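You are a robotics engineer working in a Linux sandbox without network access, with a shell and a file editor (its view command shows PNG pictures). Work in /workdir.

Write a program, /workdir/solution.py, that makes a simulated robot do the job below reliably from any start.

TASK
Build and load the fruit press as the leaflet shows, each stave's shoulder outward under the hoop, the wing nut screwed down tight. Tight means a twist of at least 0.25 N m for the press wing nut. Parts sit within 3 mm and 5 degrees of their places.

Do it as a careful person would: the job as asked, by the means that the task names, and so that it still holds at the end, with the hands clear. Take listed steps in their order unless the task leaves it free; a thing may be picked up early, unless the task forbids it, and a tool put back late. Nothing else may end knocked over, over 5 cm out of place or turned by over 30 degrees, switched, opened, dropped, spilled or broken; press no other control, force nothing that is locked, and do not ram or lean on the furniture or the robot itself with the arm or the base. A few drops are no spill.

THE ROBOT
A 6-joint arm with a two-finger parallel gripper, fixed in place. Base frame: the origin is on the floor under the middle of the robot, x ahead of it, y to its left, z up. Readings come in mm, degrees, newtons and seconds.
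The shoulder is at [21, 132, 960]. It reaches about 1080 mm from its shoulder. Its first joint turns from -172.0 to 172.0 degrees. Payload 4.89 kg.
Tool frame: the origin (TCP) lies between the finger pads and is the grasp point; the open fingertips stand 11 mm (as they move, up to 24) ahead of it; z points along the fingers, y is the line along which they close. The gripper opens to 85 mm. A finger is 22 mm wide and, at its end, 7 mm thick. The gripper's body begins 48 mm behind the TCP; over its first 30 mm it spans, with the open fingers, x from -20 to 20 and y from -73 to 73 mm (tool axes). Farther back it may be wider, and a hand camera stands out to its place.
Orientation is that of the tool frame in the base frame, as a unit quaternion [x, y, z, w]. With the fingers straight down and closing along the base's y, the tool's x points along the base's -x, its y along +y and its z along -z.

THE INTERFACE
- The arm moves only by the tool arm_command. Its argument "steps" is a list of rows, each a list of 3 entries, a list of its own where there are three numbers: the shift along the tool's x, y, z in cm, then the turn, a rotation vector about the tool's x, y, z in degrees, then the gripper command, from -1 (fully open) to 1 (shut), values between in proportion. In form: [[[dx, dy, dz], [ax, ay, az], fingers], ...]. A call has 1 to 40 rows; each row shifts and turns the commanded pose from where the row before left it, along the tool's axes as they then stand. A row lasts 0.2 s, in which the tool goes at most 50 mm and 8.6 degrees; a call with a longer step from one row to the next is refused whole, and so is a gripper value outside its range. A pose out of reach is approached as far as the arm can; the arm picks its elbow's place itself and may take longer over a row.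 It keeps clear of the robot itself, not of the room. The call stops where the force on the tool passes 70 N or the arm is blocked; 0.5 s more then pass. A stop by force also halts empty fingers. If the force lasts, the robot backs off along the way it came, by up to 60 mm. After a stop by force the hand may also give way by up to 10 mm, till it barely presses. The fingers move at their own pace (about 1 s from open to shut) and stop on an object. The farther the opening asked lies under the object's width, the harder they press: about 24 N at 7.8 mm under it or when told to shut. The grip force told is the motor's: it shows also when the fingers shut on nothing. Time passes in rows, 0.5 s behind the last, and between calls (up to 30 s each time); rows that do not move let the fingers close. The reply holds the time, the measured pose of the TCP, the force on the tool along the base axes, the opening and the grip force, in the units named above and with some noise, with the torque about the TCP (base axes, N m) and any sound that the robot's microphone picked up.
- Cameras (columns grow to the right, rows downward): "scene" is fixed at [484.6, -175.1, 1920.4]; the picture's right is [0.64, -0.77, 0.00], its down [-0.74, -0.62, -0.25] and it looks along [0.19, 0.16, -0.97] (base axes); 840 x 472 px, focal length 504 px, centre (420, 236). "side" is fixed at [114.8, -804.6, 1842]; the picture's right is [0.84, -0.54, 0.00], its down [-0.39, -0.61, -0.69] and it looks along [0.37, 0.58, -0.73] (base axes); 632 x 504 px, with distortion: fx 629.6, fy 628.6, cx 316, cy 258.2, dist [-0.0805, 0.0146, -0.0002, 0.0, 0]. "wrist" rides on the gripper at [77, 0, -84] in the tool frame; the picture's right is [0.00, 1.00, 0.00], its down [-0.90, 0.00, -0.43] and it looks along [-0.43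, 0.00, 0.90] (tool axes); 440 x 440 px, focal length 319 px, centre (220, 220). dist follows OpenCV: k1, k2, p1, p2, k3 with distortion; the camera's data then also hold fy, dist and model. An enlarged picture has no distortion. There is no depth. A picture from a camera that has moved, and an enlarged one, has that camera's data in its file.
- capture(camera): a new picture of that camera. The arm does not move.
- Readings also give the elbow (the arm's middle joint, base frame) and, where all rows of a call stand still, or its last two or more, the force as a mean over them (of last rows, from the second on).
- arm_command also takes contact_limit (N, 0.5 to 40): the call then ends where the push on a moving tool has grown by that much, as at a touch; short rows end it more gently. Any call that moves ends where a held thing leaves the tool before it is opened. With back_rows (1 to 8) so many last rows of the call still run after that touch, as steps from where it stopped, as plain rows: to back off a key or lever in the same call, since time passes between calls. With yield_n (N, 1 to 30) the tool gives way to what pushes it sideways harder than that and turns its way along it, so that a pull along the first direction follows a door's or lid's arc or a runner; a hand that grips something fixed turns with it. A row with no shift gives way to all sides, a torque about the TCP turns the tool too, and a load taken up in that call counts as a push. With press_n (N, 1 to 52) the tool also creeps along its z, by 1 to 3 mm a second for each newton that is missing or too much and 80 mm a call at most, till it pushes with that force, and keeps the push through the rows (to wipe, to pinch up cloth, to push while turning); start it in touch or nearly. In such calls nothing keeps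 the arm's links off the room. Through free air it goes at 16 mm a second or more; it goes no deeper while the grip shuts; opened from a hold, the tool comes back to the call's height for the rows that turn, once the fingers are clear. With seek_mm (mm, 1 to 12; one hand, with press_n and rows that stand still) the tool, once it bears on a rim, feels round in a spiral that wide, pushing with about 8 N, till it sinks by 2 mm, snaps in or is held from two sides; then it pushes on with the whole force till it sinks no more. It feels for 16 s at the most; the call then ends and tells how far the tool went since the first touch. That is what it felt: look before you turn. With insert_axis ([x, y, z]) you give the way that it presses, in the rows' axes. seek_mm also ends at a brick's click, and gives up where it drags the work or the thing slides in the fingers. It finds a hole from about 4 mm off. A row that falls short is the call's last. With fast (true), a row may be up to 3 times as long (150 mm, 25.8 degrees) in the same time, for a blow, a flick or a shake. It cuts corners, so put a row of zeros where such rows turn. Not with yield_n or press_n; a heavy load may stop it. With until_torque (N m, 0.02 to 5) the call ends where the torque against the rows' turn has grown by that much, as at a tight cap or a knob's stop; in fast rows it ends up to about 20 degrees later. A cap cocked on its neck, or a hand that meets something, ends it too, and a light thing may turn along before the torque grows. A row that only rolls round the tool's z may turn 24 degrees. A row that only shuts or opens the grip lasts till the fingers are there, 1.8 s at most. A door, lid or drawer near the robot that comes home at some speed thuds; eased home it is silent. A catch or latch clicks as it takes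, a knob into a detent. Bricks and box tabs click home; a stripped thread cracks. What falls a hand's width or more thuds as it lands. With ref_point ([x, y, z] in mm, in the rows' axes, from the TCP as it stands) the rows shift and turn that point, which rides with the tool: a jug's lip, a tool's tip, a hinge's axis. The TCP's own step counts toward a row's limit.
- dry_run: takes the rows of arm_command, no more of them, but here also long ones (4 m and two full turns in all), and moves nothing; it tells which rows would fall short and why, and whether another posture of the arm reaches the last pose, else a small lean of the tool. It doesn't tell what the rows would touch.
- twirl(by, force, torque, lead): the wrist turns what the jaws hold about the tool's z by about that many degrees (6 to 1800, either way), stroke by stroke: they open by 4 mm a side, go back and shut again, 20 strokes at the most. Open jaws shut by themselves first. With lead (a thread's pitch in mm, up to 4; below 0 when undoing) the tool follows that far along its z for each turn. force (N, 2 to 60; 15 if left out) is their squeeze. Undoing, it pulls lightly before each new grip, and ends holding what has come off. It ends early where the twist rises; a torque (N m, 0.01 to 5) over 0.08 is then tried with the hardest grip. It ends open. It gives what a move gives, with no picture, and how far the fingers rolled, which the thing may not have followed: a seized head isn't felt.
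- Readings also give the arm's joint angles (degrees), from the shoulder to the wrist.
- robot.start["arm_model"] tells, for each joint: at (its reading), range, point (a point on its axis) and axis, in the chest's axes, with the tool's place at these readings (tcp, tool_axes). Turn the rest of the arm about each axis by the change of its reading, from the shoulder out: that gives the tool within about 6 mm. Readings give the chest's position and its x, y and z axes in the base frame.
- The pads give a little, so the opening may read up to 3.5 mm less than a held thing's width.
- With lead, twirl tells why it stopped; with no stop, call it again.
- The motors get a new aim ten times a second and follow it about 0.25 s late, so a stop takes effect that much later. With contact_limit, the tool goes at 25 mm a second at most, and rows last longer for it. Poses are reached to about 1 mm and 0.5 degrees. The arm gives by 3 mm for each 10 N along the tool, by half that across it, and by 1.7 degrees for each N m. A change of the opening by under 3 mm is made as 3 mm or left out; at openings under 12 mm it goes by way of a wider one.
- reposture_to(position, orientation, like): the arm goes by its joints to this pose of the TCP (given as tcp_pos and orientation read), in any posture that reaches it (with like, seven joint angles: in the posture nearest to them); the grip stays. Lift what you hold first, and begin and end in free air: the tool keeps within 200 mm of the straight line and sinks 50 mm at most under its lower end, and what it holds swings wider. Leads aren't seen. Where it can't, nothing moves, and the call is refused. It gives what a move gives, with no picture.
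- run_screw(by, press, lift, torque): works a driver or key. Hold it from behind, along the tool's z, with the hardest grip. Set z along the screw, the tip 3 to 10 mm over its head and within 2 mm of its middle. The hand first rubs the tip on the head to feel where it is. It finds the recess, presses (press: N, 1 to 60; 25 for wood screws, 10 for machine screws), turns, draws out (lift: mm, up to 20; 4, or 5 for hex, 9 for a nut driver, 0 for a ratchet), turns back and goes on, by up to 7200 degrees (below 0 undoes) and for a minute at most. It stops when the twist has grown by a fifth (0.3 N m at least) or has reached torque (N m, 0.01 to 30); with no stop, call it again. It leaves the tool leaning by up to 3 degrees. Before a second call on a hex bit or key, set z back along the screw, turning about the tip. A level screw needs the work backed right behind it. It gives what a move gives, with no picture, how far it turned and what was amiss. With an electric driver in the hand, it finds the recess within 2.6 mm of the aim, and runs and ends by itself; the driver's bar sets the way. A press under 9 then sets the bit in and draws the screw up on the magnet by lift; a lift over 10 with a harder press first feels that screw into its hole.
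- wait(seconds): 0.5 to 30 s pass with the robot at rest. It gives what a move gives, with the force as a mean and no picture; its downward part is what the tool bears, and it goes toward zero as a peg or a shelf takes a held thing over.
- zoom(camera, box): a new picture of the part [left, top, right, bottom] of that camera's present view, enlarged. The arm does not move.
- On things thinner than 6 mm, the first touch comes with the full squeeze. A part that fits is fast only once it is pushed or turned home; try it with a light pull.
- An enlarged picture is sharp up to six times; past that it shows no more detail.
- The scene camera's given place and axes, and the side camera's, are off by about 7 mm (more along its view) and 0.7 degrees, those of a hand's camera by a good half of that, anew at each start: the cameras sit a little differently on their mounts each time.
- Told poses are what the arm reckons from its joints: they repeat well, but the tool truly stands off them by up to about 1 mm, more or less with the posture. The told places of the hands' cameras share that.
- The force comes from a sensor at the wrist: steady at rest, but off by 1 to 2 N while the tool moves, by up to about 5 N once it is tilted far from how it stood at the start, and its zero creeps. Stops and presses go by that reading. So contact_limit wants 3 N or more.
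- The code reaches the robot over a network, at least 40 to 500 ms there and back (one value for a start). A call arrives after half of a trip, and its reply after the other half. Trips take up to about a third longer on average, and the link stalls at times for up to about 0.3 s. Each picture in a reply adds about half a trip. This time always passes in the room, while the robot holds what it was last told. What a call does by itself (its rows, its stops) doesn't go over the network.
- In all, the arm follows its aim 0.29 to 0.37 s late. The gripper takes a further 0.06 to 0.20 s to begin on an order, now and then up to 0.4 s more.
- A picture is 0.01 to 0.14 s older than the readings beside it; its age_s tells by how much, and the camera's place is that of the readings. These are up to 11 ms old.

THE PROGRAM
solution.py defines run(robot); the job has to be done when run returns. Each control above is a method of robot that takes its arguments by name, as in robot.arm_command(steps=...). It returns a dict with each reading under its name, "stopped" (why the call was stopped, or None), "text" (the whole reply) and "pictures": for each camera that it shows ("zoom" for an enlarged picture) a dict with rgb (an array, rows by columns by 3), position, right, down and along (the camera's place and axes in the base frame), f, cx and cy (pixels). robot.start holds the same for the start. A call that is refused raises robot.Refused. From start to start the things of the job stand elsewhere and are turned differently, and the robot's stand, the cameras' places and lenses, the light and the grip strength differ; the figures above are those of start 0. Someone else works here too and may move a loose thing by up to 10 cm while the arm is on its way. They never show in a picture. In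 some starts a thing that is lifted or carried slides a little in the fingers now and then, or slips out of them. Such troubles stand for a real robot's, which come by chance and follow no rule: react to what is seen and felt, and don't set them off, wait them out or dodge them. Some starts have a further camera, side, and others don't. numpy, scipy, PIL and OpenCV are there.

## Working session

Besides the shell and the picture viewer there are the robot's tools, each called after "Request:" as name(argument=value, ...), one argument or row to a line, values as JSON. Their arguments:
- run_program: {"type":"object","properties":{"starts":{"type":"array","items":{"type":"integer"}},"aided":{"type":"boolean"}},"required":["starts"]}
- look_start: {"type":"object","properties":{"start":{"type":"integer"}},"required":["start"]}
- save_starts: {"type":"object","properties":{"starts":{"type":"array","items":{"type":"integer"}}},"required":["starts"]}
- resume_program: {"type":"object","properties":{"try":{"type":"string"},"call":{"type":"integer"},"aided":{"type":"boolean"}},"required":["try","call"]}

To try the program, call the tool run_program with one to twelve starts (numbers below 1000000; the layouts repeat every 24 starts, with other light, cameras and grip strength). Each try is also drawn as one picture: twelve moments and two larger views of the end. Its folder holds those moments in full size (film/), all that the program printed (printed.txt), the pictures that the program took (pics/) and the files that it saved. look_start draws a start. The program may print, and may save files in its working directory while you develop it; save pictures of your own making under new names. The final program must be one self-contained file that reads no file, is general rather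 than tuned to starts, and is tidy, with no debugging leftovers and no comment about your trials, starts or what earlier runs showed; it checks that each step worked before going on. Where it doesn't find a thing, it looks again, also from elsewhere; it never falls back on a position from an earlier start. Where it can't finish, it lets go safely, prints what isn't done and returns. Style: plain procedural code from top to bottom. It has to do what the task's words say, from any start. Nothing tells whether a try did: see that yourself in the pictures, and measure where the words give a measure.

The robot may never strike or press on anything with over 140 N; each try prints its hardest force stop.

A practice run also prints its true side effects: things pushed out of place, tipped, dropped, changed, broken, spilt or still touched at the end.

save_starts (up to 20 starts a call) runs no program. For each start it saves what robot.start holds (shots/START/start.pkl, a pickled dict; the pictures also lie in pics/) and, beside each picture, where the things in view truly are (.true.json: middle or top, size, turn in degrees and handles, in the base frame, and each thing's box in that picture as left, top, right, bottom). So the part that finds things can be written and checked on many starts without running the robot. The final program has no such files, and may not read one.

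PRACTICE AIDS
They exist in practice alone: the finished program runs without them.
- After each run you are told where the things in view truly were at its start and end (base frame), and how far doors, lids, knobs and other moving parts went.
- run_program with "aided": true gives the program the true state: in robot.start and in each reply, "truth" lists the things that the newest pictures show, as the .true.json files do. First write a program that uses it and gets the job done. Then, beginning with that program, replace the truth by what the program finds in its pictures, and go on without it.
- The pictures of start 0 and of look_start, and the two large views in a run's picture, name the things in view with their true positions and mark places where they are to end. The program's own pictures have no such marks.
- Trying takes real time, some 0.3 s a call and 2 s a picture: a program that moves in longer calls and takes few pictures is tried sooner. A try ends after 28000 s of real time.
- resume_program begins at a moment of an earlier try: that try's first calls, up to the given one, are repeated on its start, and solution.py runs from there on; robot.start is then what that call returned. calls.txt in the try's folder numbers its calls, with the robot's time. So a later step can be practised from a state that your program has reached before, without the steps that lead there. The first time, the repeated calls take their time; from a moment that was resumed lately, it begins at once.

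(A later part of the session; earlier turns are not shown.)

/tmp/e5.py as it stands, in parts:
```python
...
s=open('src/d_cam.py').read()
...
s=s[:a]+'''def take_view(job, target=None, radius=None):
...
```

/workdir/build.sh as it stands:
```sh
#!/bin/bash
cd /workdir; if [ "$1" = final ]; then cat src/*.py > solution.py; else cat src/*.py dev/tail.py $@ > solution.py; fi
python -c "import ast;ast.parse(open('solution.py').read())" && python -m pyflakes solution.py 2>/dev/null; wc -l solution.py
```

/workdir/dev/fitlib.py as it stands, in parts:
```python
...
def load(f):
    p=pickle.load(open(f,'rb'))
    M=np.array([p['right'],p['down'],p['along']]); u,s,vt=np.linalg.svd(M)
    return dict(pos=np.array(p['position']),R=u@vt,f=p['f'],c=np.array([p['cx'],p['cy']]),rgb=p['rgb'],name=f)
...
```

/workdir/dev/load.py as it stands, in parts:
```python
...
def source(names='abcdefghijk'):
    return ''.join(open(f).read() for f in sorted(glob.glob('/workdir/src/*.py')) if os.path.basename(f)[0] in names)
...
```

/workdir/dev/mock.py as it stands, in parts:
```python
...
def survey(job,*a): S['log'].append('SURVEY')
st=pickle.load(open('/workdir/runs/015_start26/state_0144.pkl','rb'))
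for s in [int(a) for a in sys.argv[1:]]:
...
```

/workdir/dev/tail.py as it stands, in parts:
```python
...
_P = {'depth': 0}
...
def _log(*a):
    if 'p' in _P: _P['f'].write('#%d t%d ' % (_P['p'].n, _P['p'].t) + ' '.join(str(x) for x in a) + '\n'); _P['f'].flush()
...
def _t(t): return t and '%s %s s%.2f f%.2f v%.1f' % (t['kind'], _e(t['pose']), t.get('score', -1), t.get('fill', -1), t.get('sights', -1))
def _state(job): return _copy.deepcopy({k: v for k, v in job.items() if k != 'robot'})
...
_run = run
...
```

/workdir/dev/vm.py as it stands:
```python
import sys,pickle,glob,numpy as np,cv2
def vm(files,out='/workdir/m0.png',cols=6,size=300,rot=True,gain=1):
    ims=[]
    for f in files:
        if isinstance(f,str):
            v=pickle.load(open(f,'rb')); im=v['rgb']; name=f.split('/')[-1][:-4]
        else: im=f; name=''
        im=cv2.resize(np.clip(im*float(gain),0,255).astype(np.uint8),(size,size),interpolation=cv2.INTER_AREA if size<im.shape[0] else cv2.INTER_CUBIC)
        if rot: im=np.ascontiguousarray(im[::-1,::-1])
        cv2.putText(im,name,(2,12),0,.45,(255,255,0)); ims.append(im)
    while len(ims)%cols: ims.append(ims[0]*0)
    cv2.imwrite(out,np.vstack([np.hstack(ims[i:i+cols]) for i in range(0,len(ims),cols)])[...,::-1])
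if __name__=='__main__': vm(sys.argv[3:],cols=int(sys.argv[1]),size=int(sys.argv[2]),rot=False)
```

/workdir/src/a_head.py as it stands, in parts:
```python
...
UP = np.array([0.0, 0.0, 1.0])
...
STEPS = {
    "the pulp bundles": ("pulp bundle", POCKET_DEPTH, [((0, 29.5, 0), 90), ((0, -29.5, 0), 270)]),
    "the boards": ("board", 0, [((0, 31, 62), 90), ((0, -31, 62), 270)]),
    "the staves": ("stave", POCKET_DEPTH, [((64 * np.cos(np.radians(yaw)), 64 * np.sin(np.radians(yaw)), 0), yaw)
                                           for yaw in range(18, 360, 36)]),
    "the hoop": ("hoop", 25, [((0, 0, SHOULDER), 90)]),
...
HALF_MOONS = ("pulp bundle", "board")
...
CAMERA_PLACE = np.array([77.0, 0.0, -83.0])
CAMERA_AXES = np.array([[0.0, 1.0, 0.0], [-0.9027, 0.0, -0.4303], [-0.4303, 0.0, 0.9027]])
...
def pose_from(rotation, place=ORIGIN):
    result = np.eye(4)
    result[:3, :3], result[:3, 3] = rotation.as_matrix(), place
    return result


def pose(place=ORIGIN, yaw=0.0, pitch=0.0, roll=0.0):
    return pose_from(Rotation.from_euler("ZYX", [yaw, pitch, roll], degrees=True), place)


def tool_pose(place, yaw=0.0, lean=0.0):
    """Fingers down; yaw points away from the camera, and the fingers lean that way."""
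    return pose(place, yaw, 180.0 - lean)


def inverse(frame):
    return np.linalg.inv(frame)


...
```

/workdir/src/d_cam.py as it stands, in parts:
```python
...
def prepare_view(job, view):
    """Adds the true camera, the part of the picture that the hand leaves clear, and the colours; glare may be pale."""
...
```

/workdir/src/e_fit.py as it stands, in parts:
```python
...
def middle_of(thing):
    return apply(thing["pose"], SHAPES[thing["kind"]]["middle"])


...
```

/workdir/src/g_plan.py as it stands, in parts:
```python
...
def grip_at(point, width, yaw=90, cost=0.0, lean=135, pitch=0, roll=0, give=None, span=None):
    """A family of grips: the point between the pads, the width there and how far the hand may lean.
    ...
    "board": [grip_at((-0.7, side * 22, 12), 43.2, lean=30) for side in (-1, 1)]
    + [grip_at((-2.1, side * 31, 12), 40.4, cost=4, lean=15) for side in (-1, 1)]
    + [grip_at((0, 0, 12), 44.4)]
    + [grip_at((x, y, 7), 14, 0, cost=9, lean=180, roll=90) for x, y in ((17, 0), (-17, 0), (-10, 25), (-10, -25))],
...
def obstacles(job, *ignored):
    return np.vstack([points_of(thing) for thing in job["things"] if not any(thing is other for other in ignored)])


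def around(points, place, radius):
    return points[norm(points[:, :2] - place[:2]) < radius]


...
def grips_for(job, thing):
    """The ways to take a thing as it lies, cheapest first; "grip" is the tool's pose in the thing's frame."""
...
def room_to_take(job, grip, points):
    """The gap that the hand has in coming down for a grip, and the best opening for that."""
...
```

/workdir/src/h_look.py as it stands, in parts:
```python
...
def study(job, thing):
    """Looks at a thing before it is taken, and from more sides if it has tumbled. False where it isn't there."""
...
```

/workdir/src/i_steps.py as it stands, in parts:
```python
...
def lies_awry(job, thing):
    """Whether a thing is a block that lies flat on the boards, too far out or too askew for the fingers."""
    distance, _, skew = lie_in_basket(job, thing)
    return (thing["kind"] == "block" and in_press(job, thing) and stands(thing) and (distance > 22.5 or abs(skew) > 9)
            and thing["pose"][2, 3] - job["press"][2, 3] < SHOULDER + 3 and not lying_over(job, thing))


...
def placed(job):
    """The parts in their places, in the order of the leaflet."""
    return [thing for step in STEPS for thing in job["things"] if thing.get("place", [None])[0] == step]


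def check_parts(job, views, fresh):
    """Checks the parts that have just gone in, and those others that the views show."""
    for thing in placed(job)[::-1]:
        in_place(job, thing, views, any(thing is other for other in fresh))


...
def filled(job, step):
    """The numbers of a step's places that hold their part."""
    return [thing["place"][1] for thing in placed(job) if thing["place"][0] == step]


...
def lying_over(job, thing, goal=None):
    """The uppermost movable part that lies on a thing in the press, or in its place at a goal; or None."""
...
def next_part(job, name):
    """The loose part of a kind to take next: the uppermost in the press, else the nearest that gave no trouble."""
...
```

View /workdir/m2.png

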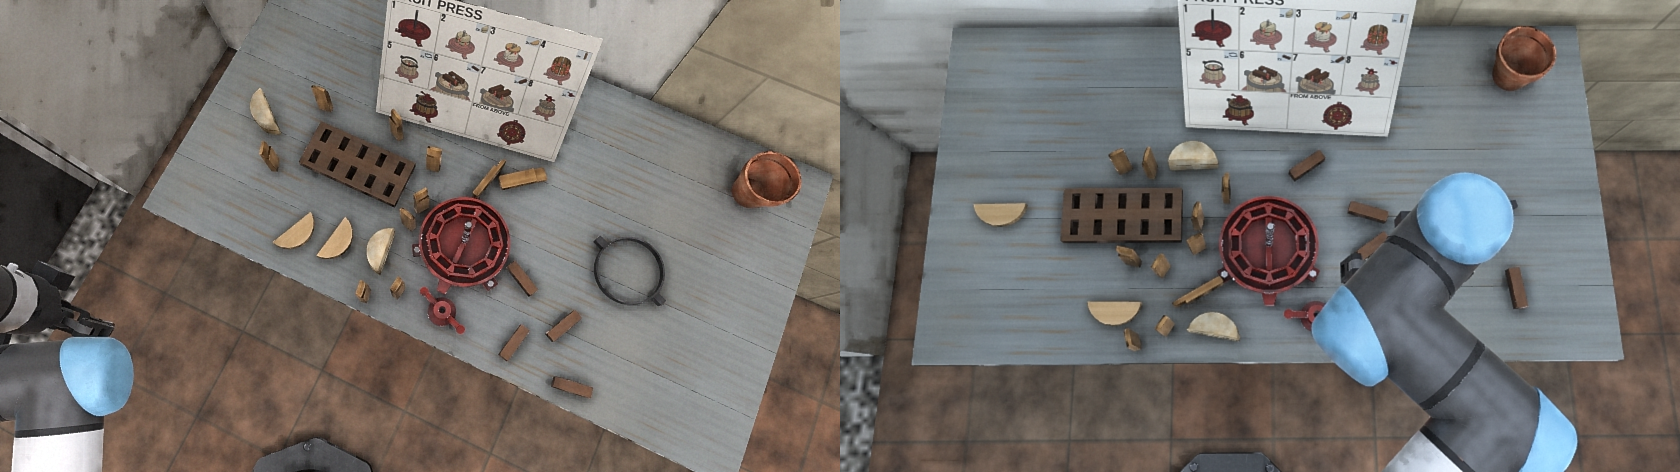

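```bash
cd /workdir/dev; cat load.py | head -30; cat > skew.py <<'EOF'
from load import *
exec(source())
st=pickle.load(open('/workdir/runs/015_start26/state_0144.pkl','rb'))
job=pickle.load(open('job30.pkl','rb'))
job.update(arm=dict(st['arm'],front=0.),held=None,opening=85,width=85,press=job['base']@pose(42*UP)); job['aim']=job['tool']=tool_pose((600,0,1200))
base=[t for t in job['things'] if t['kind'] not in HALF_MOONS]
P=job['press']
def put(step,i): return {'kind':STEPS[step][0],'pose':P@pose(*STEPS[step][2][i]),'place':(step,i),'score':1}
fixed=[put('the pulp bundles',0),put('the pulp bundles',1),put('the boards',0)]
G=put('the boards',1)['pose']
for yaw in (0,5,-5,10,-10,15,-15,25):
  row=[]
  for dx,dy in ((0,0),(-1.5,0),(-1.5,4),(-1.5,-4),(-1.5,8),(-1.5,-8),(2,0),(2,5),(2,-5)):
    t={'kind':'board','pose':G@pose((dx,dy,0),yaw),'score':1}
    job['things']=base+fixed+[t]
    pts=around(obstacles(job,t),middle_of(t),400)
    best=max((room_to_take(job,g,pts)[0],g['cost']) for g in grips_for(job,t) if not g['rough'])
    row.append('%4.1f'%best[0])
  print(yaw,' '.join(row),flush=True)
EOF
time python skew.py
```

```text
import sys,glob,pickle,os,time
import numpy as np
np.set_printoptions(suppress=True,precision=2,linewidth=170)
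sys.path.insert(0,'/workdir/dev')
from vm import vm
def source(names='abcdefghijk'):
    return ''.join(open(f).read() for f in sorted(glob.glob('/workdir/src/*.py')) if os.path.basename(f)[0] in names)
def views(d): return [dict(pickle.load(open(f,'rb')),name=f) for f in sorted(glob.glob(str(d)+'/v*.pkl'))]
import cv2
def truth_things(V,G):
    T={}
    for v in V:
        for t in v['truth'] or []: T[(t['name'],tuple(t['centre']))]=t
    o=[]
    for t in T.values():
        k={'oak stave':'stave','pulp bundle':'pulp bundle','half-moon board':'board','press block':'block'}[t['name']]
        o.append({'kind':k,'pose':G['pose']((t['centre'][0],t['centre'][1],t['foot_top_z'][0]),t['yaw'])})
    return o
def overlay(v,things,G,k=2,gain=1.2):
    im=cv2.resize(np.clip(v['rgb']*gain,0,255).astype(np.uint8),None,fx=k,fy=k,interpolation=cv2.INTER_CUBIC)
    for t in things:
        if np.abs(G['project'](v,G['middle_of'](t))-220).max()>400: continue
        P,N=G['outline'](t,v)
        for u in G['project'](v,P): cv2.circle(im,tuple(np.round(((u+.5)*k-.5)*16).astype(int).tolist()),14,(0,255,0),-1,cv2.LINE_AA,4)
    return im
PAL={'table':(128,128,128),'dark':(0,0,0),'white':(255,255,255),'red':(255,0,0),'pale':(255,255,120),'oak':(0,200,0),'brown':(0,80,255)}
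def labels(v):
    im=sum(v['colours'][k][...,None]*np.array(c) for k,c in PAL.items())
    return (im*(.4+.6*v['clear'][...,None])+(1-v['clear'][...,None])*np.array([60,0,60])).clip(0,255).astype(np.uint8)
def start(s,G):
0  1.3  0.0  1.4  1.4  1.4  1.4  2.3  2.5  2.5
5  2.6  2.0  2.0  2.0  2.0  2.0  2.9  2.3  3.0
-5  2.6  2.0  2.0  2.0  2.0  2.0  2.9  3.0  2.3
10  3.5  3.0  2.3  3.0  2.0  3.3  4.4  3.1  4.4
-10  3.5  3.0  3.0  2.3  3.3  2.0  4.4  4.4  3.2
15  4.4  4.2  4.0  4.2  2.8  4.7  5.3  4.5  5.8
-15  4.4  4.2  4.2  4.0  4.7  2.8  5.3  5.8  4.5
25  6.8  6.0  5.3  6.9  5.2  7.8  7.2  7.2  7.4
real	0m39.976s
user	0m40.218s
sys	0m0.094s
```

```bash
cd /workdir; cat > dev/x_boards.py <<'EOF'

_work = work_on
class _Stop(Exception): pass
def work_on(job, step, thing):
    if step == "the staves": raise _Stop
    _log('work_on', step, _t(dict(thing, pose=inverse(job['press']) @ thing['pose'])), 'tries', thing.get('tries'))
    _pk.dump(_state(job), open('pre_%04d.pkl' % _P['p'].n, 'wb'))
    return _work(job, step, thing)
def _test(p):
    try: _run(p)
    except _Stop: pass
EOF
./build.sh dev/x_boards.py; sed -n '/^def look_again/,/^# ----/p' src/f_find.py | head -120
```

```text
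2232 solution.py
def look_again(job, views, low, high, patience):
    """Brings what is known of the loose things in a box up to date."""
    for thing in [thing for thing in job["things"] if is_loose(thing)]:
        place = middle_of(thing)
        if np.all((place > low)[:2] & (place < high)[:2]) and (near := showing(views, place)):
            cover(job["things"], near, thing)
            refresh(job, thing, near)
    find_things(job, views, low, high, patience)


def is_loose(thing):
    return thing["kind"] not in FIXTURES and "place" not in thing


def is_known(job, thing):
    return any(thing is other for other in job["things"])


def forget(job, thing):
    job["things"] = [other for other in job["things"] if other is not thing]
```

Request:
run_program(
  starts=[173],
  aided=true,
)

```text
start 173: the program ran to its end; ended at 457 s after 179 calls; force stops 0; side effects: none; picture: runs/082_start173/film.png
truly, at the start (base frame, mm): oak stave middle [799.0, -69.0, 792.0], turned -88.0 degrees; oak stave middle [607.0, -4.0, 798.0], turned -149.0 degrees; oak stave middle [779.0, -16.0, 792.0], turned 80.0 degrees; oak stave middle [626.0, 252.0, 792.0], turned 0.0 degrees; oak stave middle [473.0, 127.0, 792.0], turned 109.0 degrees; oak stave middle [587.0, 108.0, 792.0], turned -142.0 degrees; oak stave middle [748.0, 392.0, 792.0], turned -55.0 degrees; oak stave middle [617.0, 193.0, 792.0], turned -116.0 degrees; oak stave middle [657.0, 411.0, 792.0], turned 64.0 degrees; oak stave middle [638.0, 66.0, 792.0], turned 138.0 degrees; pulp bundle middle [512.0, -12.0, 771.0], turned 156.0 degrees; half-moon board middle [860.0, 322.0, 747.0], turned 139.0 degrees; pulp bundle middle [509.0, 251.0, 771.0], turned 111.0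 degrees; half-moon board middle [522.0, 404.0, 747.0], turned -16.0 degrees; press block middle [684.0, -281.0, 751.0], turned 7.0 degrees; press block middle [778.0, -187.0, 751.0], turned -171.0 degrees
truly, at the end (base frame, mm): oak stave middle [799.0, -69.0, 792.0], turned -88.0 degrees; oak stave middle [607.0, -4.0, 798.0], turned -149.0 degrees; oak stave middle [779.0, -16.0, 792.0], turned 80.0 degrees; oak stave middle [626.0, 252.0, 792.0], turned 0.0 degrees; oak stave middle [473.0, 127.0, 792.0], turned 109.0 degrees; oak stave middle [587.0, 108.0, 792.0], turned -142.0 degrees; oak stave middle [748.0, 392.0, 792.0], turned -55.0 degrees; oak stave middle [617.0, 193.0, 792.0], turned -116.0 degrees; oak stave middle [657.0, 411.0, 792.0], turned 64.0 degrees; oak stave middle [638.0, 66.0, 792.0], turned 138.0 degrees; pulp bundle middle [661.0, -71.0, 813.0], turned 90.0 degrees; half-moon board middle [661.0, -69.0, 851.0], turned 90.0 degrees; pulp bundle middle [659.0, -129.0, 813.0], turned -91.0 degrees; half-moon board middle [659.0, -131.0, 851.0], turned -90.0 degrees; press block middle [684.0, -281.0, 751.0], turned 7.0 degrees; press block middle [778.0, -187.0, 751.0], turned -171.0 degrees
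```

```bash
cd /workdir; cp dev/final_080.py solution.py; cut -c1-260 runs/082_start173/log.txt | tail -50; sed -n '/^def refresh/,/^def look_again/p' src/f_find.py
```

```text
#77 t172 TAKE True pulp bundle [503.4 -36.3 739.6][143.7   0.1   0. ] s0.89 f0.93 v2.0 grip [ -0.3 -25.   67.3][ -90.   15. -180.] w40 o62 c5.4 -> 0 w 39.9
#79 t186   carry True 0.5s [685. -70. 878.]
#80 t186   borne True pu 0.69 f0.91 v0.80 held
#80 t186   held pu [ 0.  -5.2 -0.3][ 0.  -0.  -5.5] w 39.3 err [-0.5  3.2  0.1] 2 5 SLID
#82 t192   lower True [-0.   0.3  2.8]
#88 t207   CHECK False pulp bundle [0.8 3.  0.2][ 2.8  0.4 -0.1] s0.94 f0.91 v1.6 
#96 t229 inspect_press 1s [90, 92, 94, 96] ['pulp bundle [-2.6 30.5 -0. ][92.9  0.  -0. ] s0.86 f0.93 v2.6'] short []
#96 t229 work_on the pulp bundles pulp bundle [-2.6 30.5 -0. ][92.9  0.  -0. ] s0.86 f0.93 v2.6 tries None
#98 t237   borne True pu 0.86 f0.90 v0.89 pre
#102 t244   borne True pu 0.82 f0.91 v0.51 grip
#102 t244 TAKE True pulp bundle [656.9 -69.3 781.6][92.9  0.  -0. ] s0.86 f0.93 v2.6 grip [-2.2 33.1 67.6][ 90.  15. 180.] w37 o59 c7.6 -> 0 w 37.2
#105 t249   lower True [-0.4 -0.3 -0. ]
#111 t262   CHECK True pulp bundle [ 0.   0.2 -0.2][-0.8  0.2  0.7] s0.93 f0.91 v1.5 
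#115 t272 inspect 1s [509. 251.] [113, 115] pu92 st82 st88 st90 bo96 st83 short []
#115 t272 work_on the pulp bundles pulp bundle [-151.3  350.3  -42.3][110.7   0.   -0. ] s0.92 f0.94 v2.0 tries None
#117 t278   borne True pu 0.93 f0.91 v1.00 pre
#121 t285   borne True pu 0.85 f0.92 v0.79 grip
#121 t285 TAKE True pulp bundle [508.3 250.7 739.6][110.9   0.1   0. ] s0.92 f0.94 v2.0 grip [-0.3 25.  67.3][ 90.  15. 180.] w40 o62 c7.9 -> 1 w 39.7
#124 t307   carry True 1.0s [ 685. -129.  877.]
#125 t307   borne True pu 0.86 f0.85 v0.82 held
#125 t307   held pu [0. 0. 0.][-0.  0. -0.] w 39.7 err [ 0.7 -0.1  1.6] 0 0 
#127 t313   lower True [-0.6 -0.6  0.1]
#133 t328   CHECK True pulp bundle [ 0.1 -1.7  0.5][-0.8 -0.4 -0.2] s0.92 f0.91 v1.6 
#133 t328   old True pulp bundle [0.4 0.1 0.1][-0.6 -0.1  0.6] s0.95 f0.92 v1.5 OLD
#133 t328 STEP the pulp bundles True
#137 t339 inspect 1s [860. 322.] [135, 137] bo92 st79 short []
#137 t339 work_on the boards board [199.2 421.2 -42.3][139.   0.   0.] s0.93 f0.91 v2.0 tries None
#139 t348   borne True bo 0.98 f0.91 v1.00 pre
#143 t355   borne True bo 0.95 f0.79 v0.81 grip
#143 t355 TAKE True board [858.8 321.7 739.6][138.9   0.1   0. ] s0.93 f0.91 v2.0 grip [-0.7 24.9 25.8][ -90.  -15. -180.] w43 o65 c7.0 -> 0 w 43.3
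#145 t370   carry True 1.2s [634. -70. 882.]
#146 t370   borne True bo 0.94 f0.82 v0.82 held
#146 t370   held bo [0. 0. 0.][-0.  0. -0.] w 43.3 err [-0.4 -0.7  0.2] 0 0 
#148 t375   lower True [-0.6 -0.8  0.2]
#154 t390   CHECK True board [-0.2 -1.  -1.2][-0.4  0.7  0.1] s0.82 f0.94 v1.9 
#154 t390   old True pulp bundle [ 0.3 -1.6  0.3][-0.7 -0.2 -0.3] s0.94 f0.91 v1.5 OLD
#158 t400 inspect 1s [521. 404.] [156, 158] bo91 st89 short []
#158 t400 work_on the boards board [-138.1  503.9  -42.4][-15.7  -0.   -0. ] s0.92 f0.96 v2.0 tries None
#160 t409   borne True bo 0.95 f0.92 v1.00 pre
#164 t416   borne True bo 0.93 f0.88 v0.76 grip
#164 t416 TAKE True board [521.4 404.6 739.6][-15.5   0.    0. ] s0.92 f0.96 v2.0 grip [-0.7 24.9 25.8][ 90.  15. 180.] w43 o65 c8.8 -> 1 w 43.3
#166 t425   carry True 0.4s [ 683. -130.  880.]
#167 t425   borne True bo 0.86 f0.76 v0.78 held
#167 t425   held bo [ 0. -0. -0.][-0.  0. -0.] w 43.3 err [1.1 0.  0.5] 0 0 
#169 t430   lower True [ 0.5 -0.4  0.1]
#175 t445   CHECK True board [ 0.3 -1.  -1.3][-0.3  0.5 -0. ] s0.81 f0.96 v1.9 
#175 t445   old True board [-0.1 -1.3 -1.3][-0.6  0.7  0.2] s0.81 f0.94 v1.9 OLD
#175 t445 STEP the boards True
#179 t456 inspect 1s [606.  -4.] [177, 179] st86 st86 st90 short []
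#179 t456 END cpu 33
def refresh(job, thing, views):
    """Fits a known thing anew, and forgets it where the views don't bear it out."""
    name, flat = thing["kind"], lies_flat(job, thing, 1.5)
    guess = laid_flat(job, name, thing["pose"]) if flat else thing["pose"]
    spread = STANDING if flat else STACKED if guess[2, 2] > 0.998 else TUMBLED
    found = best_fit(name, [guess], views, spread, (4, 2, 1.5, 1))
    if found["sights"] < 1.2:
        return
    if found["score"] < 0.85 or spread == TUMBLED or flat and not (thing.get("sure") and guess[2, 2] > 0.9):
        found = max(found, settle(job, name, guess, views, flat), key=score_of)
    if found["score"] < 0.8:
        free = best_fit(name, [found["pose"]], views, TUMBLED, (7, 5, 3, 2, 1.5))
        found = free if free["score"] > found["score"] + (0.15 if in_press(job, thing) else 0.1) else found
    thing.update(found, sure=found["score"] > 0.75)
    if found["score"] < (0.4 if name == "hoop" or in_press(job, thing) else 0.5):
        forget(job, thing)


def look_again(job, views, low, high, patience):
```

```bash
cd /workdir; sed -n 1,45p src/d_cam.py; ls runs/082_start173/*.pkl | grep -v '/v0'; python - <<'EOF'
import glob,os,json
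d='/workdir/runs/081_start173'
F=[f for f in sorted(glob.glob(d+'/pics/*.png'),key=lambda f:int(os.path.basename(f).split('_')[0])) if not os.path.basename(f).startswith('000')]
print(F[55], open(F[55][:-3]+'json').read())
EOF
```

```text
# ---------------------------------------------------------------- pictures

def take_view(job, target=None, radius=None):
    """A wrist picture; with a target, one that is enlarged to show that radius round it."""
    if target is None:
        picture = job["robot"].capture(camera="wrist")["pictures"]["wrist"]
    else:
        seen = CAMERA_AXES @ (apply(inverse(job["tool"]), target) - CAMERA_PLACE)
        half = int(np.clip(radius * CAMERA_FOCAL / seen[2], 40, CAMERA_SIZE / 2 - 10))
        middle = np.clip(CAMERA_SIZE / 2 + CAMERA_FOCAL * seen[:2] / seen[2], half, CAMERA_SIZE - half)
        box = [int(value) + side * half for side in (-1, 1) for value in middle]
        picture = job["robot"].zoom(camera="wrist", box=box)["pictures"]["zoom"]
    axes = np.transpose([picture["right"], picture["down"], picture["along"]])
    view = {"told": job["frame"] @ pose_from(Rotation.from_matrix(axes), picture["position"]),
            "f": picture["f"], "centre": np.array([picture["cx"], picture["cy"]]) - 0.5,
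            "rgb": picture["rgb"], "tool": job["tool"], "width": job["width"]}
    return prepare_view(job, view)


def log_colours(rgb):
    red, green, blue = np.log(cv2.GaussianBlur(rgb.astype(np.float32), (0, 0), 0.8) + 3).transpose(2, 0, 1)
    return np.dstack([red - green, blue - green, green])


def prepare_view(job, view):
    """Adds the true camera, the part of the picture that the hand leaves clear, and the colours; glare may be pale."""
    view["camera"] = nudged(view["told"], job["mount"])
    boxes = [box_corners(box) for box in hand_boxes(view["width"])[:8]]
    for box in boxes:
        box[:, 1] = np.copysign(np.maximum(abs(box[:, 1]), view["width"] / 2), box[:, 1].sum())
    boxes = [apply(view["tool"], box) for box in boxes]
    view["clear"] = 1 - cv2.dilate(hull_mask(view, boxes), np.ones((9, 9))).astype(np.float32)
    view["height"] = np.zeros_like(view["clear"])
    tints = log_colours(view["rgb"])
    view["brightness"] = tints[..., 2] + 0.6 * tints[..., 0]
    tints[..., :2] -= job["cast"]
    table = tints[..., 2][(norm(tints[..., :2]) < 0.03) & (view["clear"] > 0) & (tints[..., 2] > 4)]
    tints[..., 2] -= np.percentile(table, 55) if len(table) > 4000 else 5.0
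    tints[..., :2] += np.maximum(tints[..., :1] - 0.6, 0) * np.float32([-1, 0.2])
    a, b, level = tints.transpose(2, 0, 1)
    costs = {}
    for name, samples in COLOURS.items():
        cost = np.min([(a - red) ** 2 + (b - blue) ** 2 + 0.16 * (level - level.clip(low, high)) ** 2
runs/082_start173/pre_0051.pkl
runs/082_start173/pre_0071.pkl
runs/082_start173/pre_0096.pkl
runs/082_start173/pre_0115.pkl
runs/082_start173/pre_0137.pkl
runs/082_start173/pre_0158.pkl
runs/082_start173/state_0133.pkl
runs/082_start173/state_0175.pkl
/workdir/runs/081_start173/pics/179_zoom.png {"position": [759.7, -39.4, 1095.7], "right": [0.5119, -0.859, -0.0018], "down": [-0.7752, -0.4628, 0.4299], "along": [-0.3701, -0.2187, -0.9029], "f": 543.9, "cx": 220.0, "cy": 221.7, "age_s": 0.035}
```

```bash
cd /workdir/dev; cat > rep173.py <<'EOF'
from load import *
import json
from PIL import Image
exec(source())
d='/workdir/runs/081_start173'
C=[l.split() for l in open(d+'/calls.txt')]
P=[int(c[0]) for c in C if c[3] in('capture','zoom')]
F=dict(zip(P,[f for f in sorted(glob.glob(d+'/pics/*.png'),key=lambda f:int(os.path.basename(f).split('_')[0])) if not os.path.basename(f).startswith('000')]))
job=pickle.load(open('/workdir/runs/082_start173/state_0175.pkl','rb'))
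def view(n):
    p=json.load(open(F[n][:-3]+'json')); axes=np.transpose([p['right'],p['down'],p['along']])
    told=job['frame']@pose_from(Rotation.from_matrix(axes),p['position'])
    tool=told@inverse(pose_from(Rotation.from_matrix(CAMERA_AXES.T),CAMERA_PLACE))
    return prepare_view(job,{'told':told,'f':p['f'],'centre':np.array([p['cx'],p['cy']])-.5,'rgb':np.array(Image.open(F[n]).convert('RGB')),'tool':tool,'width':85.})
def e(T): return '%s %s'%(T[:3,3],Rotation.from_matrix(T[:3,:3]).as_euler('ZYX',degrees=True))
def show():
    for t in job['things']:
        if t['kind'] in HALF_MOONS: print('   ',t['kind'],t.get('place'),e(inverse(job['press'])@t['pose']),'s%.2f'%t['score'],t.get('tries'))
check_parts(job,[view(133),view(135)],[t for t in placed(job) if t['place']==('the boards',1)]); show()
groups=[n for n in P if 137<=n<=233]
it=iter(groups)
def press_views(job,h,sides): return [view(next(it)) for s in sides]
def carry_out(job,t,plan): print('CARRY_OUT',plan['goal'].get('place'),e(plan['grip']))
def drag(*a): print('DRAG')
if __name__=='__main__':
  for k in range(4):
    t=next_part(job,'board'); ok=study(job,t); print('study',ok); show()
    pickle.dump(job,open('j173_%d.pkl'%k,'wb'))
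    if ok:
        pts=around(obstacles(job,t),middle_of(t),400)
        print('  rooms',sorted([(round(room_to_take(job,g,pts)[0],1),round(g['cost'],1)) for g in grips_for(job,t)])[::-1][:6],'over',bool(lying_over(job,t)))
        work_on(job,'the boards',t)
EOF
time python rep173.py
```

```text
    pulp bundle ('the pulp bundles', 0) [ 0.  29.5  0. ] [90.  0.  0.] s0.50 None
    pulp bundle ('the pulp bundles', 1) [  0.  -29.5  -0. ] [-90.   0.   0.] s0.50 None
    board ('the boards', 0) [ 0. 31. 62.] [90.  0.  0.] s0.50 None
    board None [-10.73 -29.73  60.71] [-100.35   -0.54    0.55] s0.78 None
study True
    pulp bundle ('the pulp bundles', 0) [ 0.  29.5  0. ] [90.  0.  0.] s0.50 None
    pulp bundle ('the pulp bundles', 1) [  0.  -29.5  -0. ] [-90.   0.   0.] s0.50 None
    board ('the boards', 0) [ 0. 31. 62.] [90.  0.  0.] s0.50 None
    board None [-10.47 -29.74  61.96] [-100.25   -0.04    0.03] s0.68 None
  rooms [(np.float64(2.3), np.float64(4.5)), (np.float64(2.3), np.float64(4.5)), (np.float64(0.4), np.float64(4.0)), (np.float64(0.4), np.float64(4.0)), (np.float64(0.0), np.float64(4.5)), (np.float64(0.0), np.float64(4.5))] over False
study True
    pulp bundle ('the pulp bundles', 0) [ 0.  29.5  0. ] [90.  0.  0.] s0.50 None
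    pulp bundle ('the pulp bundles', 1) [  0.  -29.5  -0. ] [-90.   0.   0.] s0.50 None
    board ('the boards', 0) [ 0. 31. 62.] [90.  0.  0.] s0.50 None
    board None [-10.31 -29.69  61.96] [-100.29   -0.04    0.03] s0.71 1
  rooms [(np.float64(2.4), np.float64(4.5)), (np.float64(2.4), np.float64(4.5)), (np.float64(0.2), np.float64(4.0)), (np.float64(0.2), np.float64(4.0)), (np.float64(0.0), np.float64(4.5)), (np.float64(0.0), np.float64(4.5))] over False
study True
    pulp bundle ('the pulp bundles', 0) [ 0.  29.5  0. ] [90.  0.  0.] s0.50 None
    pulp bundle ('the pulp bundles', 1) [  0.  -29.5  -0. ] [-90.   0.   0.] s0.50 None
    board ('the boards', 0) [ 0. 31. 62.] [90.  0.  0.] s0.50 None
    board None [-10.3  -29.77  61.95] [-100.2    -0.04    0.03] s0.71 2
  rooms [(np.float64(2.3), np.float64(4.5)), (np.float64(2.3), np.float64(4.5)), (np.float64(0.4), np.float64(4.0)), (np.float64(0.4), np.float64(4.0)), (np.float64(0.0), np.float64(4.5)), (np.float64(0.0), np.float64(4.5))] over False
study True
    pulp bundle ('the pulp bundles', 0) [ 0.  29.5  0. ] [90.  0.  0.] s0.50 None
    pulp bundle ('the pulp bundles', 1) [  0.  -29.5  -0. ] [-90.   0.   0.] s0.50 None
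    board ('the boards', 0) [ 0. 31. 62.] [90.  0.  0.] s0.50 None
    board None [-10.45 -29.82  61.95] [-100.27   -0.04    0.03] s0.66 3
  rooms [(np.float64(2.3), np.float64(4.5)), (np.float64(2.3), np.float64(4.5)), (np.float64(0.4), np.float64(4.0)), (np.float64(0.4), np.float64(4.0)), (np.float64(0.0), np.float64(4.5)), (np.float64(0.0), np.float64(4.5))] over False
CARRY_OUT None [ -2.1  -31.    23.59] [ -90.    0. -180.]
real	0m27.500s
user	0m27.379s
sys	0m0.215s
```

```bash
cd /workdir/dev; sed -i 's/^job0=pickle/def study(job,t): return True\njob0=pickle/; s/    p=make_way(job,t,goals)\[1\]/    m,p=make_way(job,t,goals)\n    if p and m is not t: return step,"other",np.round(d,1),round(p["cost"],1)/' skew2.py; time OMP_NUM_THREADS=1 OPENBLAS_NUM_THREADS=1 timeout 560 python skew2.py
```

```text
Counter({('the boards', 'aside'): 55, ('the pulp bundles', 'direct'): 24, ('the boards', 'NONE'): 5})
Counter({('boa', 'aside', 4.0): 40, ('pul', 'direct', 0.5): 24, ('boa', 'aside', 0.0): 15, ('boa', 'NONE', 0.0): 5})
[array([ -0.1,  -8.4, -14.8]), array([ -1.7, -14. , -10.2]), array([ -0.9, -10.4, -17.3]), array([  2.2, -12.8, -17.3]), array([ 4.5, -5.4, -8.8])]
real	1m32.081s
user	2m57.349s
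sys	0m0.153s
```

```bash
cd /workdir/dev; export OMP_NUM_THREADS=1 OPENBLAS_NUM_THREADS=1; sed -i 's/for s in range(60)\]+\[(.the pulp bundles.,s) for s in range(24)\]/for s in range(120)]/' skew2.py; time X='GRIPS["board"]+=[grip_at((-2.1, side*31, 15.5), 40.4, cost=7, lean=30) for side in (-1,1)]' timeout 560 python skew2.py
```

```text
Counter({('the boards', 'aside'): 120})
Counter({('boa', 'aside', 4.0): 43, ('boa', 'aside', 7.5): 34, ('boa', 'aside', 0.0): 30, ('boa', 'aside', 7.0): 13})
[]
real	3m15.983s
user	6m15.038s
sys	0m0.142s
```

```bash
cd /workdir; python - <<'EOF'
p='src/g_plan.py'; s=open(p).read()
old='''    + [grip_at((-2.1, side * 31, 12), 40.4, cost=4, lean=15) for side in (-1, 1)]
'''
new=old+'''    + [grip_at((-2.1, side * 31, 15.5), 40.4, cost=7, lean=30) for side in (-1, 1)]
'''
assert s.count(old)==1; open(p,'w').write(s.replace(old,new))
EOF
cat > dev/x_skew.py <<'EOF'

_work = work_on
class _Stop(Exception): pass
def work_on(job, step, thing):
    if step == "the staves": raise _Stop
    _log('work_on', step, _t(dict(thing, pose=inverse(job['press']) @ thing['pose'])), 'tries', thing.get('tries'))
    return _work(job, step, thing)
_low = lower
def lower(job, goal, entry):
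    g = job['held']['goal']
    if g.get('place', [0])[0] == 'the boards' and len(filled(job, 'the boards')) == 1 and _P.get('sk', 0) < 2:
        _P['sk'] = _P.get('sk', 0) + 1
        side = np.sign(job['held']['grip'][1, 3])
        goal = goal @ pose((1.0, side * 9, 0), side * (-11 if _P['sk'] == 1 else 11)); _log('SKEW')
    return _low(job, goal, entry)
def _test(p):
    try: _run(p)
    except _Stop: pass
EOF
./build.sh dev/x_skew.py
```

```text
2240 solution.py
```

Request:
run_program(
  starts=[173,164,150,158],
  aided=true,
)

```text
start 173: the program ran to its end; ended at 720 s after 247 calls; force stops 0; side effects: none; picture: runs/083_start173/film.png
truly, at the start (base frame, mm): oak stave middle [799.0, -69.0, 792.0], turned -88.0 degrees; oak stave middle [607.0, -4.0, 798.0], turned -149.0 degrees; oak stave middle [779.0, -16.0, 792.0], turned 80.0 degrees; oak stave middle [626.0, 252.0, 792.0], turned 0.0 degrees; oak stave middle [473.0, 127.0, 792.0], turned 109.0 degrees; oak stave middle [587.0, 108.0, 792.0], turned -142.0 degrees; oak stave middle [748.0, 392.0, 792.0], turned -55.0 degrees; oak stave middle [617.0, 193.0, 792.0], turned -116.0 degrees; oak stave middle [657.0, 411.0, 792.0], turned 64.0 degrees; oak stave middle [638.0, 66.0, 792.0], turned 138.0 degrees; pulp bundle middle [512.0, -12.0, 771.0], turned 156.0 degrees; half-moon board middle [860.0, 322.0, 747.0], turned 139.0 degrees; pulp bundle middle [509.0, 251.0, 771.0], turned 111.0 degrees; half-moon board middle [522.0, 404.0, 747.0], turned -16.0 degrees; press block middle [684.0, -281.0, 751.0], turned 7.0 degrees; press block middle [778.0, -187.0, 751.0], turned -171.0 degrees
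truly, at the end (base frame, mm): oak stave middle [799.0, -69.0, 792.0], turned -88.0 degrees; oak stave middle [607.0, -4.0, 798.0], turned -149.0 degrees; oak stave middle [779.0, -16.0, 792.0], turned 80.0 degrees; oak stave middle [626.0, 252.0, 792.0], turned 0.0 degrees; oak stave middle [473.0, 127.0, 792.0], turned 109.0 degrees; oak stave middle [587.0, 108.0, 792.0], turned -142.0 degrees; oak stave middle [748.0, 392.0, 792.0], turned -55.0 degrees; oak stave middle [617.0, 193.0, 792.0], turned -116.0 degrees; oak stave middle [657.0, 411.0, 792.0], turned 64.0 degrees; oak stave middle [638.0, 66.0, 792.0], turned 138.0 degrees; pulp bundle middle [660.0, -70.0, 813.0], turned 91.0 degrees; half-moon board middle [660.0, -67.0, 851.0], turned 92.0 degrees; pulp bundle middle [659.0, -129.0, 813.0], turned -90.0 degrees; half-moon board middle [659.0, -131.0, 851.0], turned -91.0 degrees; press block middle [684.0, -281.0, 751.0], turned 7.0 degrees; press block middle [778.0, -187.0, 751.0], turned -171.0 degrees

start 164: the program ran to its end; ended at 680 s after 283 calls; force stops 0; side effects: none; picture: runs/083_start164/film.png
truly, at the start (base frame, mm): oak stave middle [688.0, 179.0, 792.0], turned -29.0 degrees; oak stave middle [726.0, 116.0, 792.0], turned -6.0 degrees; oak stave middle [708.0, 448.0, 792.0], turned 42.0 degrees; oak stave middle [880.0, 87.0, 792.0], turned -117.0 degrees; oak stave middle [518.0, 248.0, 792.0], turned 45.0 degrees; oak stave middle [688.0, 338.0, 792.0], turned 86.0 degrees; oak stave middle [569.0, 403.0, 792.0], turned -173.0 degrees; oak stave middle [554.0, 302.0, 792.0], turned 149.0 degrees; oak stave middle [780.0, 106.0, 792.0], turned -21.0 degrees; oak stave middle [772.0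, -94.0, 792.0], turned 59.0 degrees; pulp bundle middle [597.0, 174.0, 771.0], turned -67.0 degrees; half-moon board middle [559.0, 64.0, 747.0], turned 170.0 degrees; pulp bundle middle [624.0, 300.0, 771.0], turned 173.0 degrees; half-moon board middle [900.0, 367.0, 747.0], turned -170.0 degrees; press block middle [632.0, -249.0, 751.0], turned 33.0 degrees; press block middle [773.0, -435.0, 751.0], turned -163.0 degrees
truly, at the end (base frame, mm): oak stave middle [688.0, 179.0, 792.0], turned -29.0 degrees; oak stave middle [726.0, 116.0, 792.0], turned -6.0 degrees; oak stave middle [708.0, 448.0, 792.0], turned 42.0 degrees; oak stave middle [880.0, 87.0, 792.0], turned -117.0 degrees; oak stave middle [518.0, 248.0, 792.0], turned 45.0 degrees; oak stave middle [688.0, 338.0, 792.0], turned 86.0 degrees; oak stave middle [569.0, 403.0, 792.0], turned -173.0 degrees; oak stave middle [630.0, 540.0, 793.0], turned 135.0 degrees; oak stave middle [780.0, 106.0, 792.0], turned -21.0 degrees; oak stave middle [772.0, -94.0, 792.0], turned 59.0 degrees; pulp bundle middle [710.0, -30.0, 813.0], turned -90.0 degrees; half-moon board middle [709.0, 33.0, 851.0], turned 92.0 degrees; pulp bundle middle [711.0, 30.0, 813.0], turned 90.0 degrees; half-moon board middle [710.0, -31.0, 851.0], turned -90.0 degrees; press block middle [632.0, -249.0, 751.0], turned 33.0 degrees; press block middle [773.0, -435.0, 751.0], turned -163.0 degrees

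start 150: the program ran to its end; ended at 642 s after 272 calls; force stops 0; side effects: none; picture: runs/083_start150/film.png
truly, at the start (base frame, mm): oak stave middle [775.0, 474.0, 792.0], turned 14.0 degrees; oak stave middle [651.0, -35.0, 792.0], turned 30.0 degrees; oak stave middle [670.0, 17.0, 792.0], turned -72.0 degrees; oak stave middle [824.0, 409.0, 792.0], turned -136.0 degrees; oak stave middle [920.0, 16.0, 792.0], turned -100.0 degrees; oak stave middle [994.0, 195.0, 792.0], turned 61.0 degrees; oak stave middle [979.0, 303.0, 792.0], turned -175.0 degrees; oak stave middle [963.0, 22.0, 792.0], turned -5.0 degrees; oak stave middle [855.0, 457.0, 792.0], turned -100.0 degrees; oak stave middle [642.0, 64.0, 792.0], turned -71.0 degrees; pulp bundle middle [743.0, 117.0, 771.0], turned -82.0 degrees; half-moon board middle [730.0, 285.0, 747.0], turned -90.0 degrees; pulp bundle middle [724.0, 209.0, 771.0], turned -91.0 degrees; half-moon board middle [721.0, 353.0, 747.0], turned -84.0 degrees; press block middle [676.0, -360.0, 751.0], turned 132.0 degrees; press block middle [644.0, -112.0, 751.0], turned 86.0 degrees
truly, at the end (base frame, mm): oak stave middle [775.0, 474.0, 792.0], turned 14.0 degrees; oak stave middle [651.0, -35.0, 792.0], turned 30.0 degrees; oak stave middle [670.0, 17.0, 792.0], turned -72.0 degrees; oak stave middle [824.0, 409.0, 792.0], turned -136.0 degrees; oak stave middle [920.0, 16.0, 792.0], turned -100.0 degrees; oak stave middle [994.0, 195.0, 792.0], turned 61.0 degrees; oak stave middle [979.0, 303.0, 792.0], turned -175.0 degrees; oak stave middle [963.0, 22.0, 792.0], turned -5.0 degrees; oak stave middle [855.0, 457.0, 792.0], turned -100.0 degrees; oak stave middle [642.0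, 64.0, 792.0], turned -71.0 degrees; pulp bundle middle [811.0, -80.0, 813.0], turned -91.0 degrees; half-moon board middle [810.0, -20.0, 851.0], turned 90.0 degrees; pulp bundle middle [810.0, -22.0, 813.0], turned 88.0 degrees; half-moon board middle [811.0, -82.0, 851.0], turned -90.0 degrees; press block middle [676.0, -360.0, 751.0], turned 132.0 degrees; press block middle [644.0, -112.0, 751.0], turned 86.0 degrees

start 158: the program ran to its end; ended at 721 s after 254 calls; force stops 0; side effects: none; picture: runs/083_start158/film.png
truly, at the start (base frame, mm): oak stave middle [655.0, -631.0, 792.0], turned 122.0 degrees; oak stave middle [326.0, -340.0, 792.0], turned 164.0 degrees; oak stave middle [329.0, -477.0, 792.0], turned 167.0 degrees; oak stave middle [148.0, -593.0, 792.0], turned 74.0 degrees; oak stave middle [509.0, -323.0, 792.0], turned -109.0 degrees; oak stave middle [593.0, -567.0, 792.0], turned -48.0 degrees; oak stave middle [514.0, -716.0, 792.0], turned -79.0 degrees; oak stave middle [413.0, -705.0, 792.0], turned 23.0 degrees; oak stave middle [677.0, -485.0, 792.0], turned -15.0 degrees; oak stave middle [374.0, -520.0, 792.0], turned -25.0 degrees; pulp bundle middle [453.0, -658.0, 771.0], turned -139.0 degrees; half-moon board middle [453.0, -355.0, 747.0], turned -126.0 degrees; pulp bundle middle [398.0, -408.0, 771.0], turned 51.0 degrees; half-moon board middle [496.0, -219.0, 747.0], turned -57.0 degrees; press block middle [-83.0, -797.0, 751.0], turned -58.0 degrees; press block middle [-165.0, -920.0, 751.0], turned 48.0 degrees
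truly, at the end (base frame, mm): oak stave middle [655.0, -631.0, 792.0], turned 122.0 degrees; oak stave middle [326.0, -340.0, 792.0], turned 164.0 degrees; oak stave middle [329.0, -477.0, 792.0], turned 167.0 degrees; oak stave middle [148.0, -593.0, 792.0], turned 74.0 degrees; oak stave middle [509.0, -323.0, 792.0], turned -109.0 degrees; oak stave middle [593.0, -567.0, 792.0], turned -48.0 degrees; oak stave middle [514.0, -716.0, 792.0], turned -79.0 degrees; oak stave middle [413.0, -705.0, 792.0], turned 23.0 degrees; oak stave middle [677.0, -485.0, 792.0], turned -15.0 degrees; oak stave middle [374.0, -520.0, 792.0], turned -25.0 degrees; pulp bundle middle [269.0, -665.0, 813.0], turned -135.0 degrees; half-moon board middle [313.0, -620.0, 851.0], turned 48.0 degrees; pulp bundle middle [311.0, -623.0, 813.0], turned 45.0 degrees; half-moon board middle [269.0, -666.0, 851.0], turned -135.0 degrees; press block middle [-83.0, -797.0, 751.0], turned -58.0 degrees; press block middle [-165.0, -920.0, 751.0], turned 48.0 degrees
```

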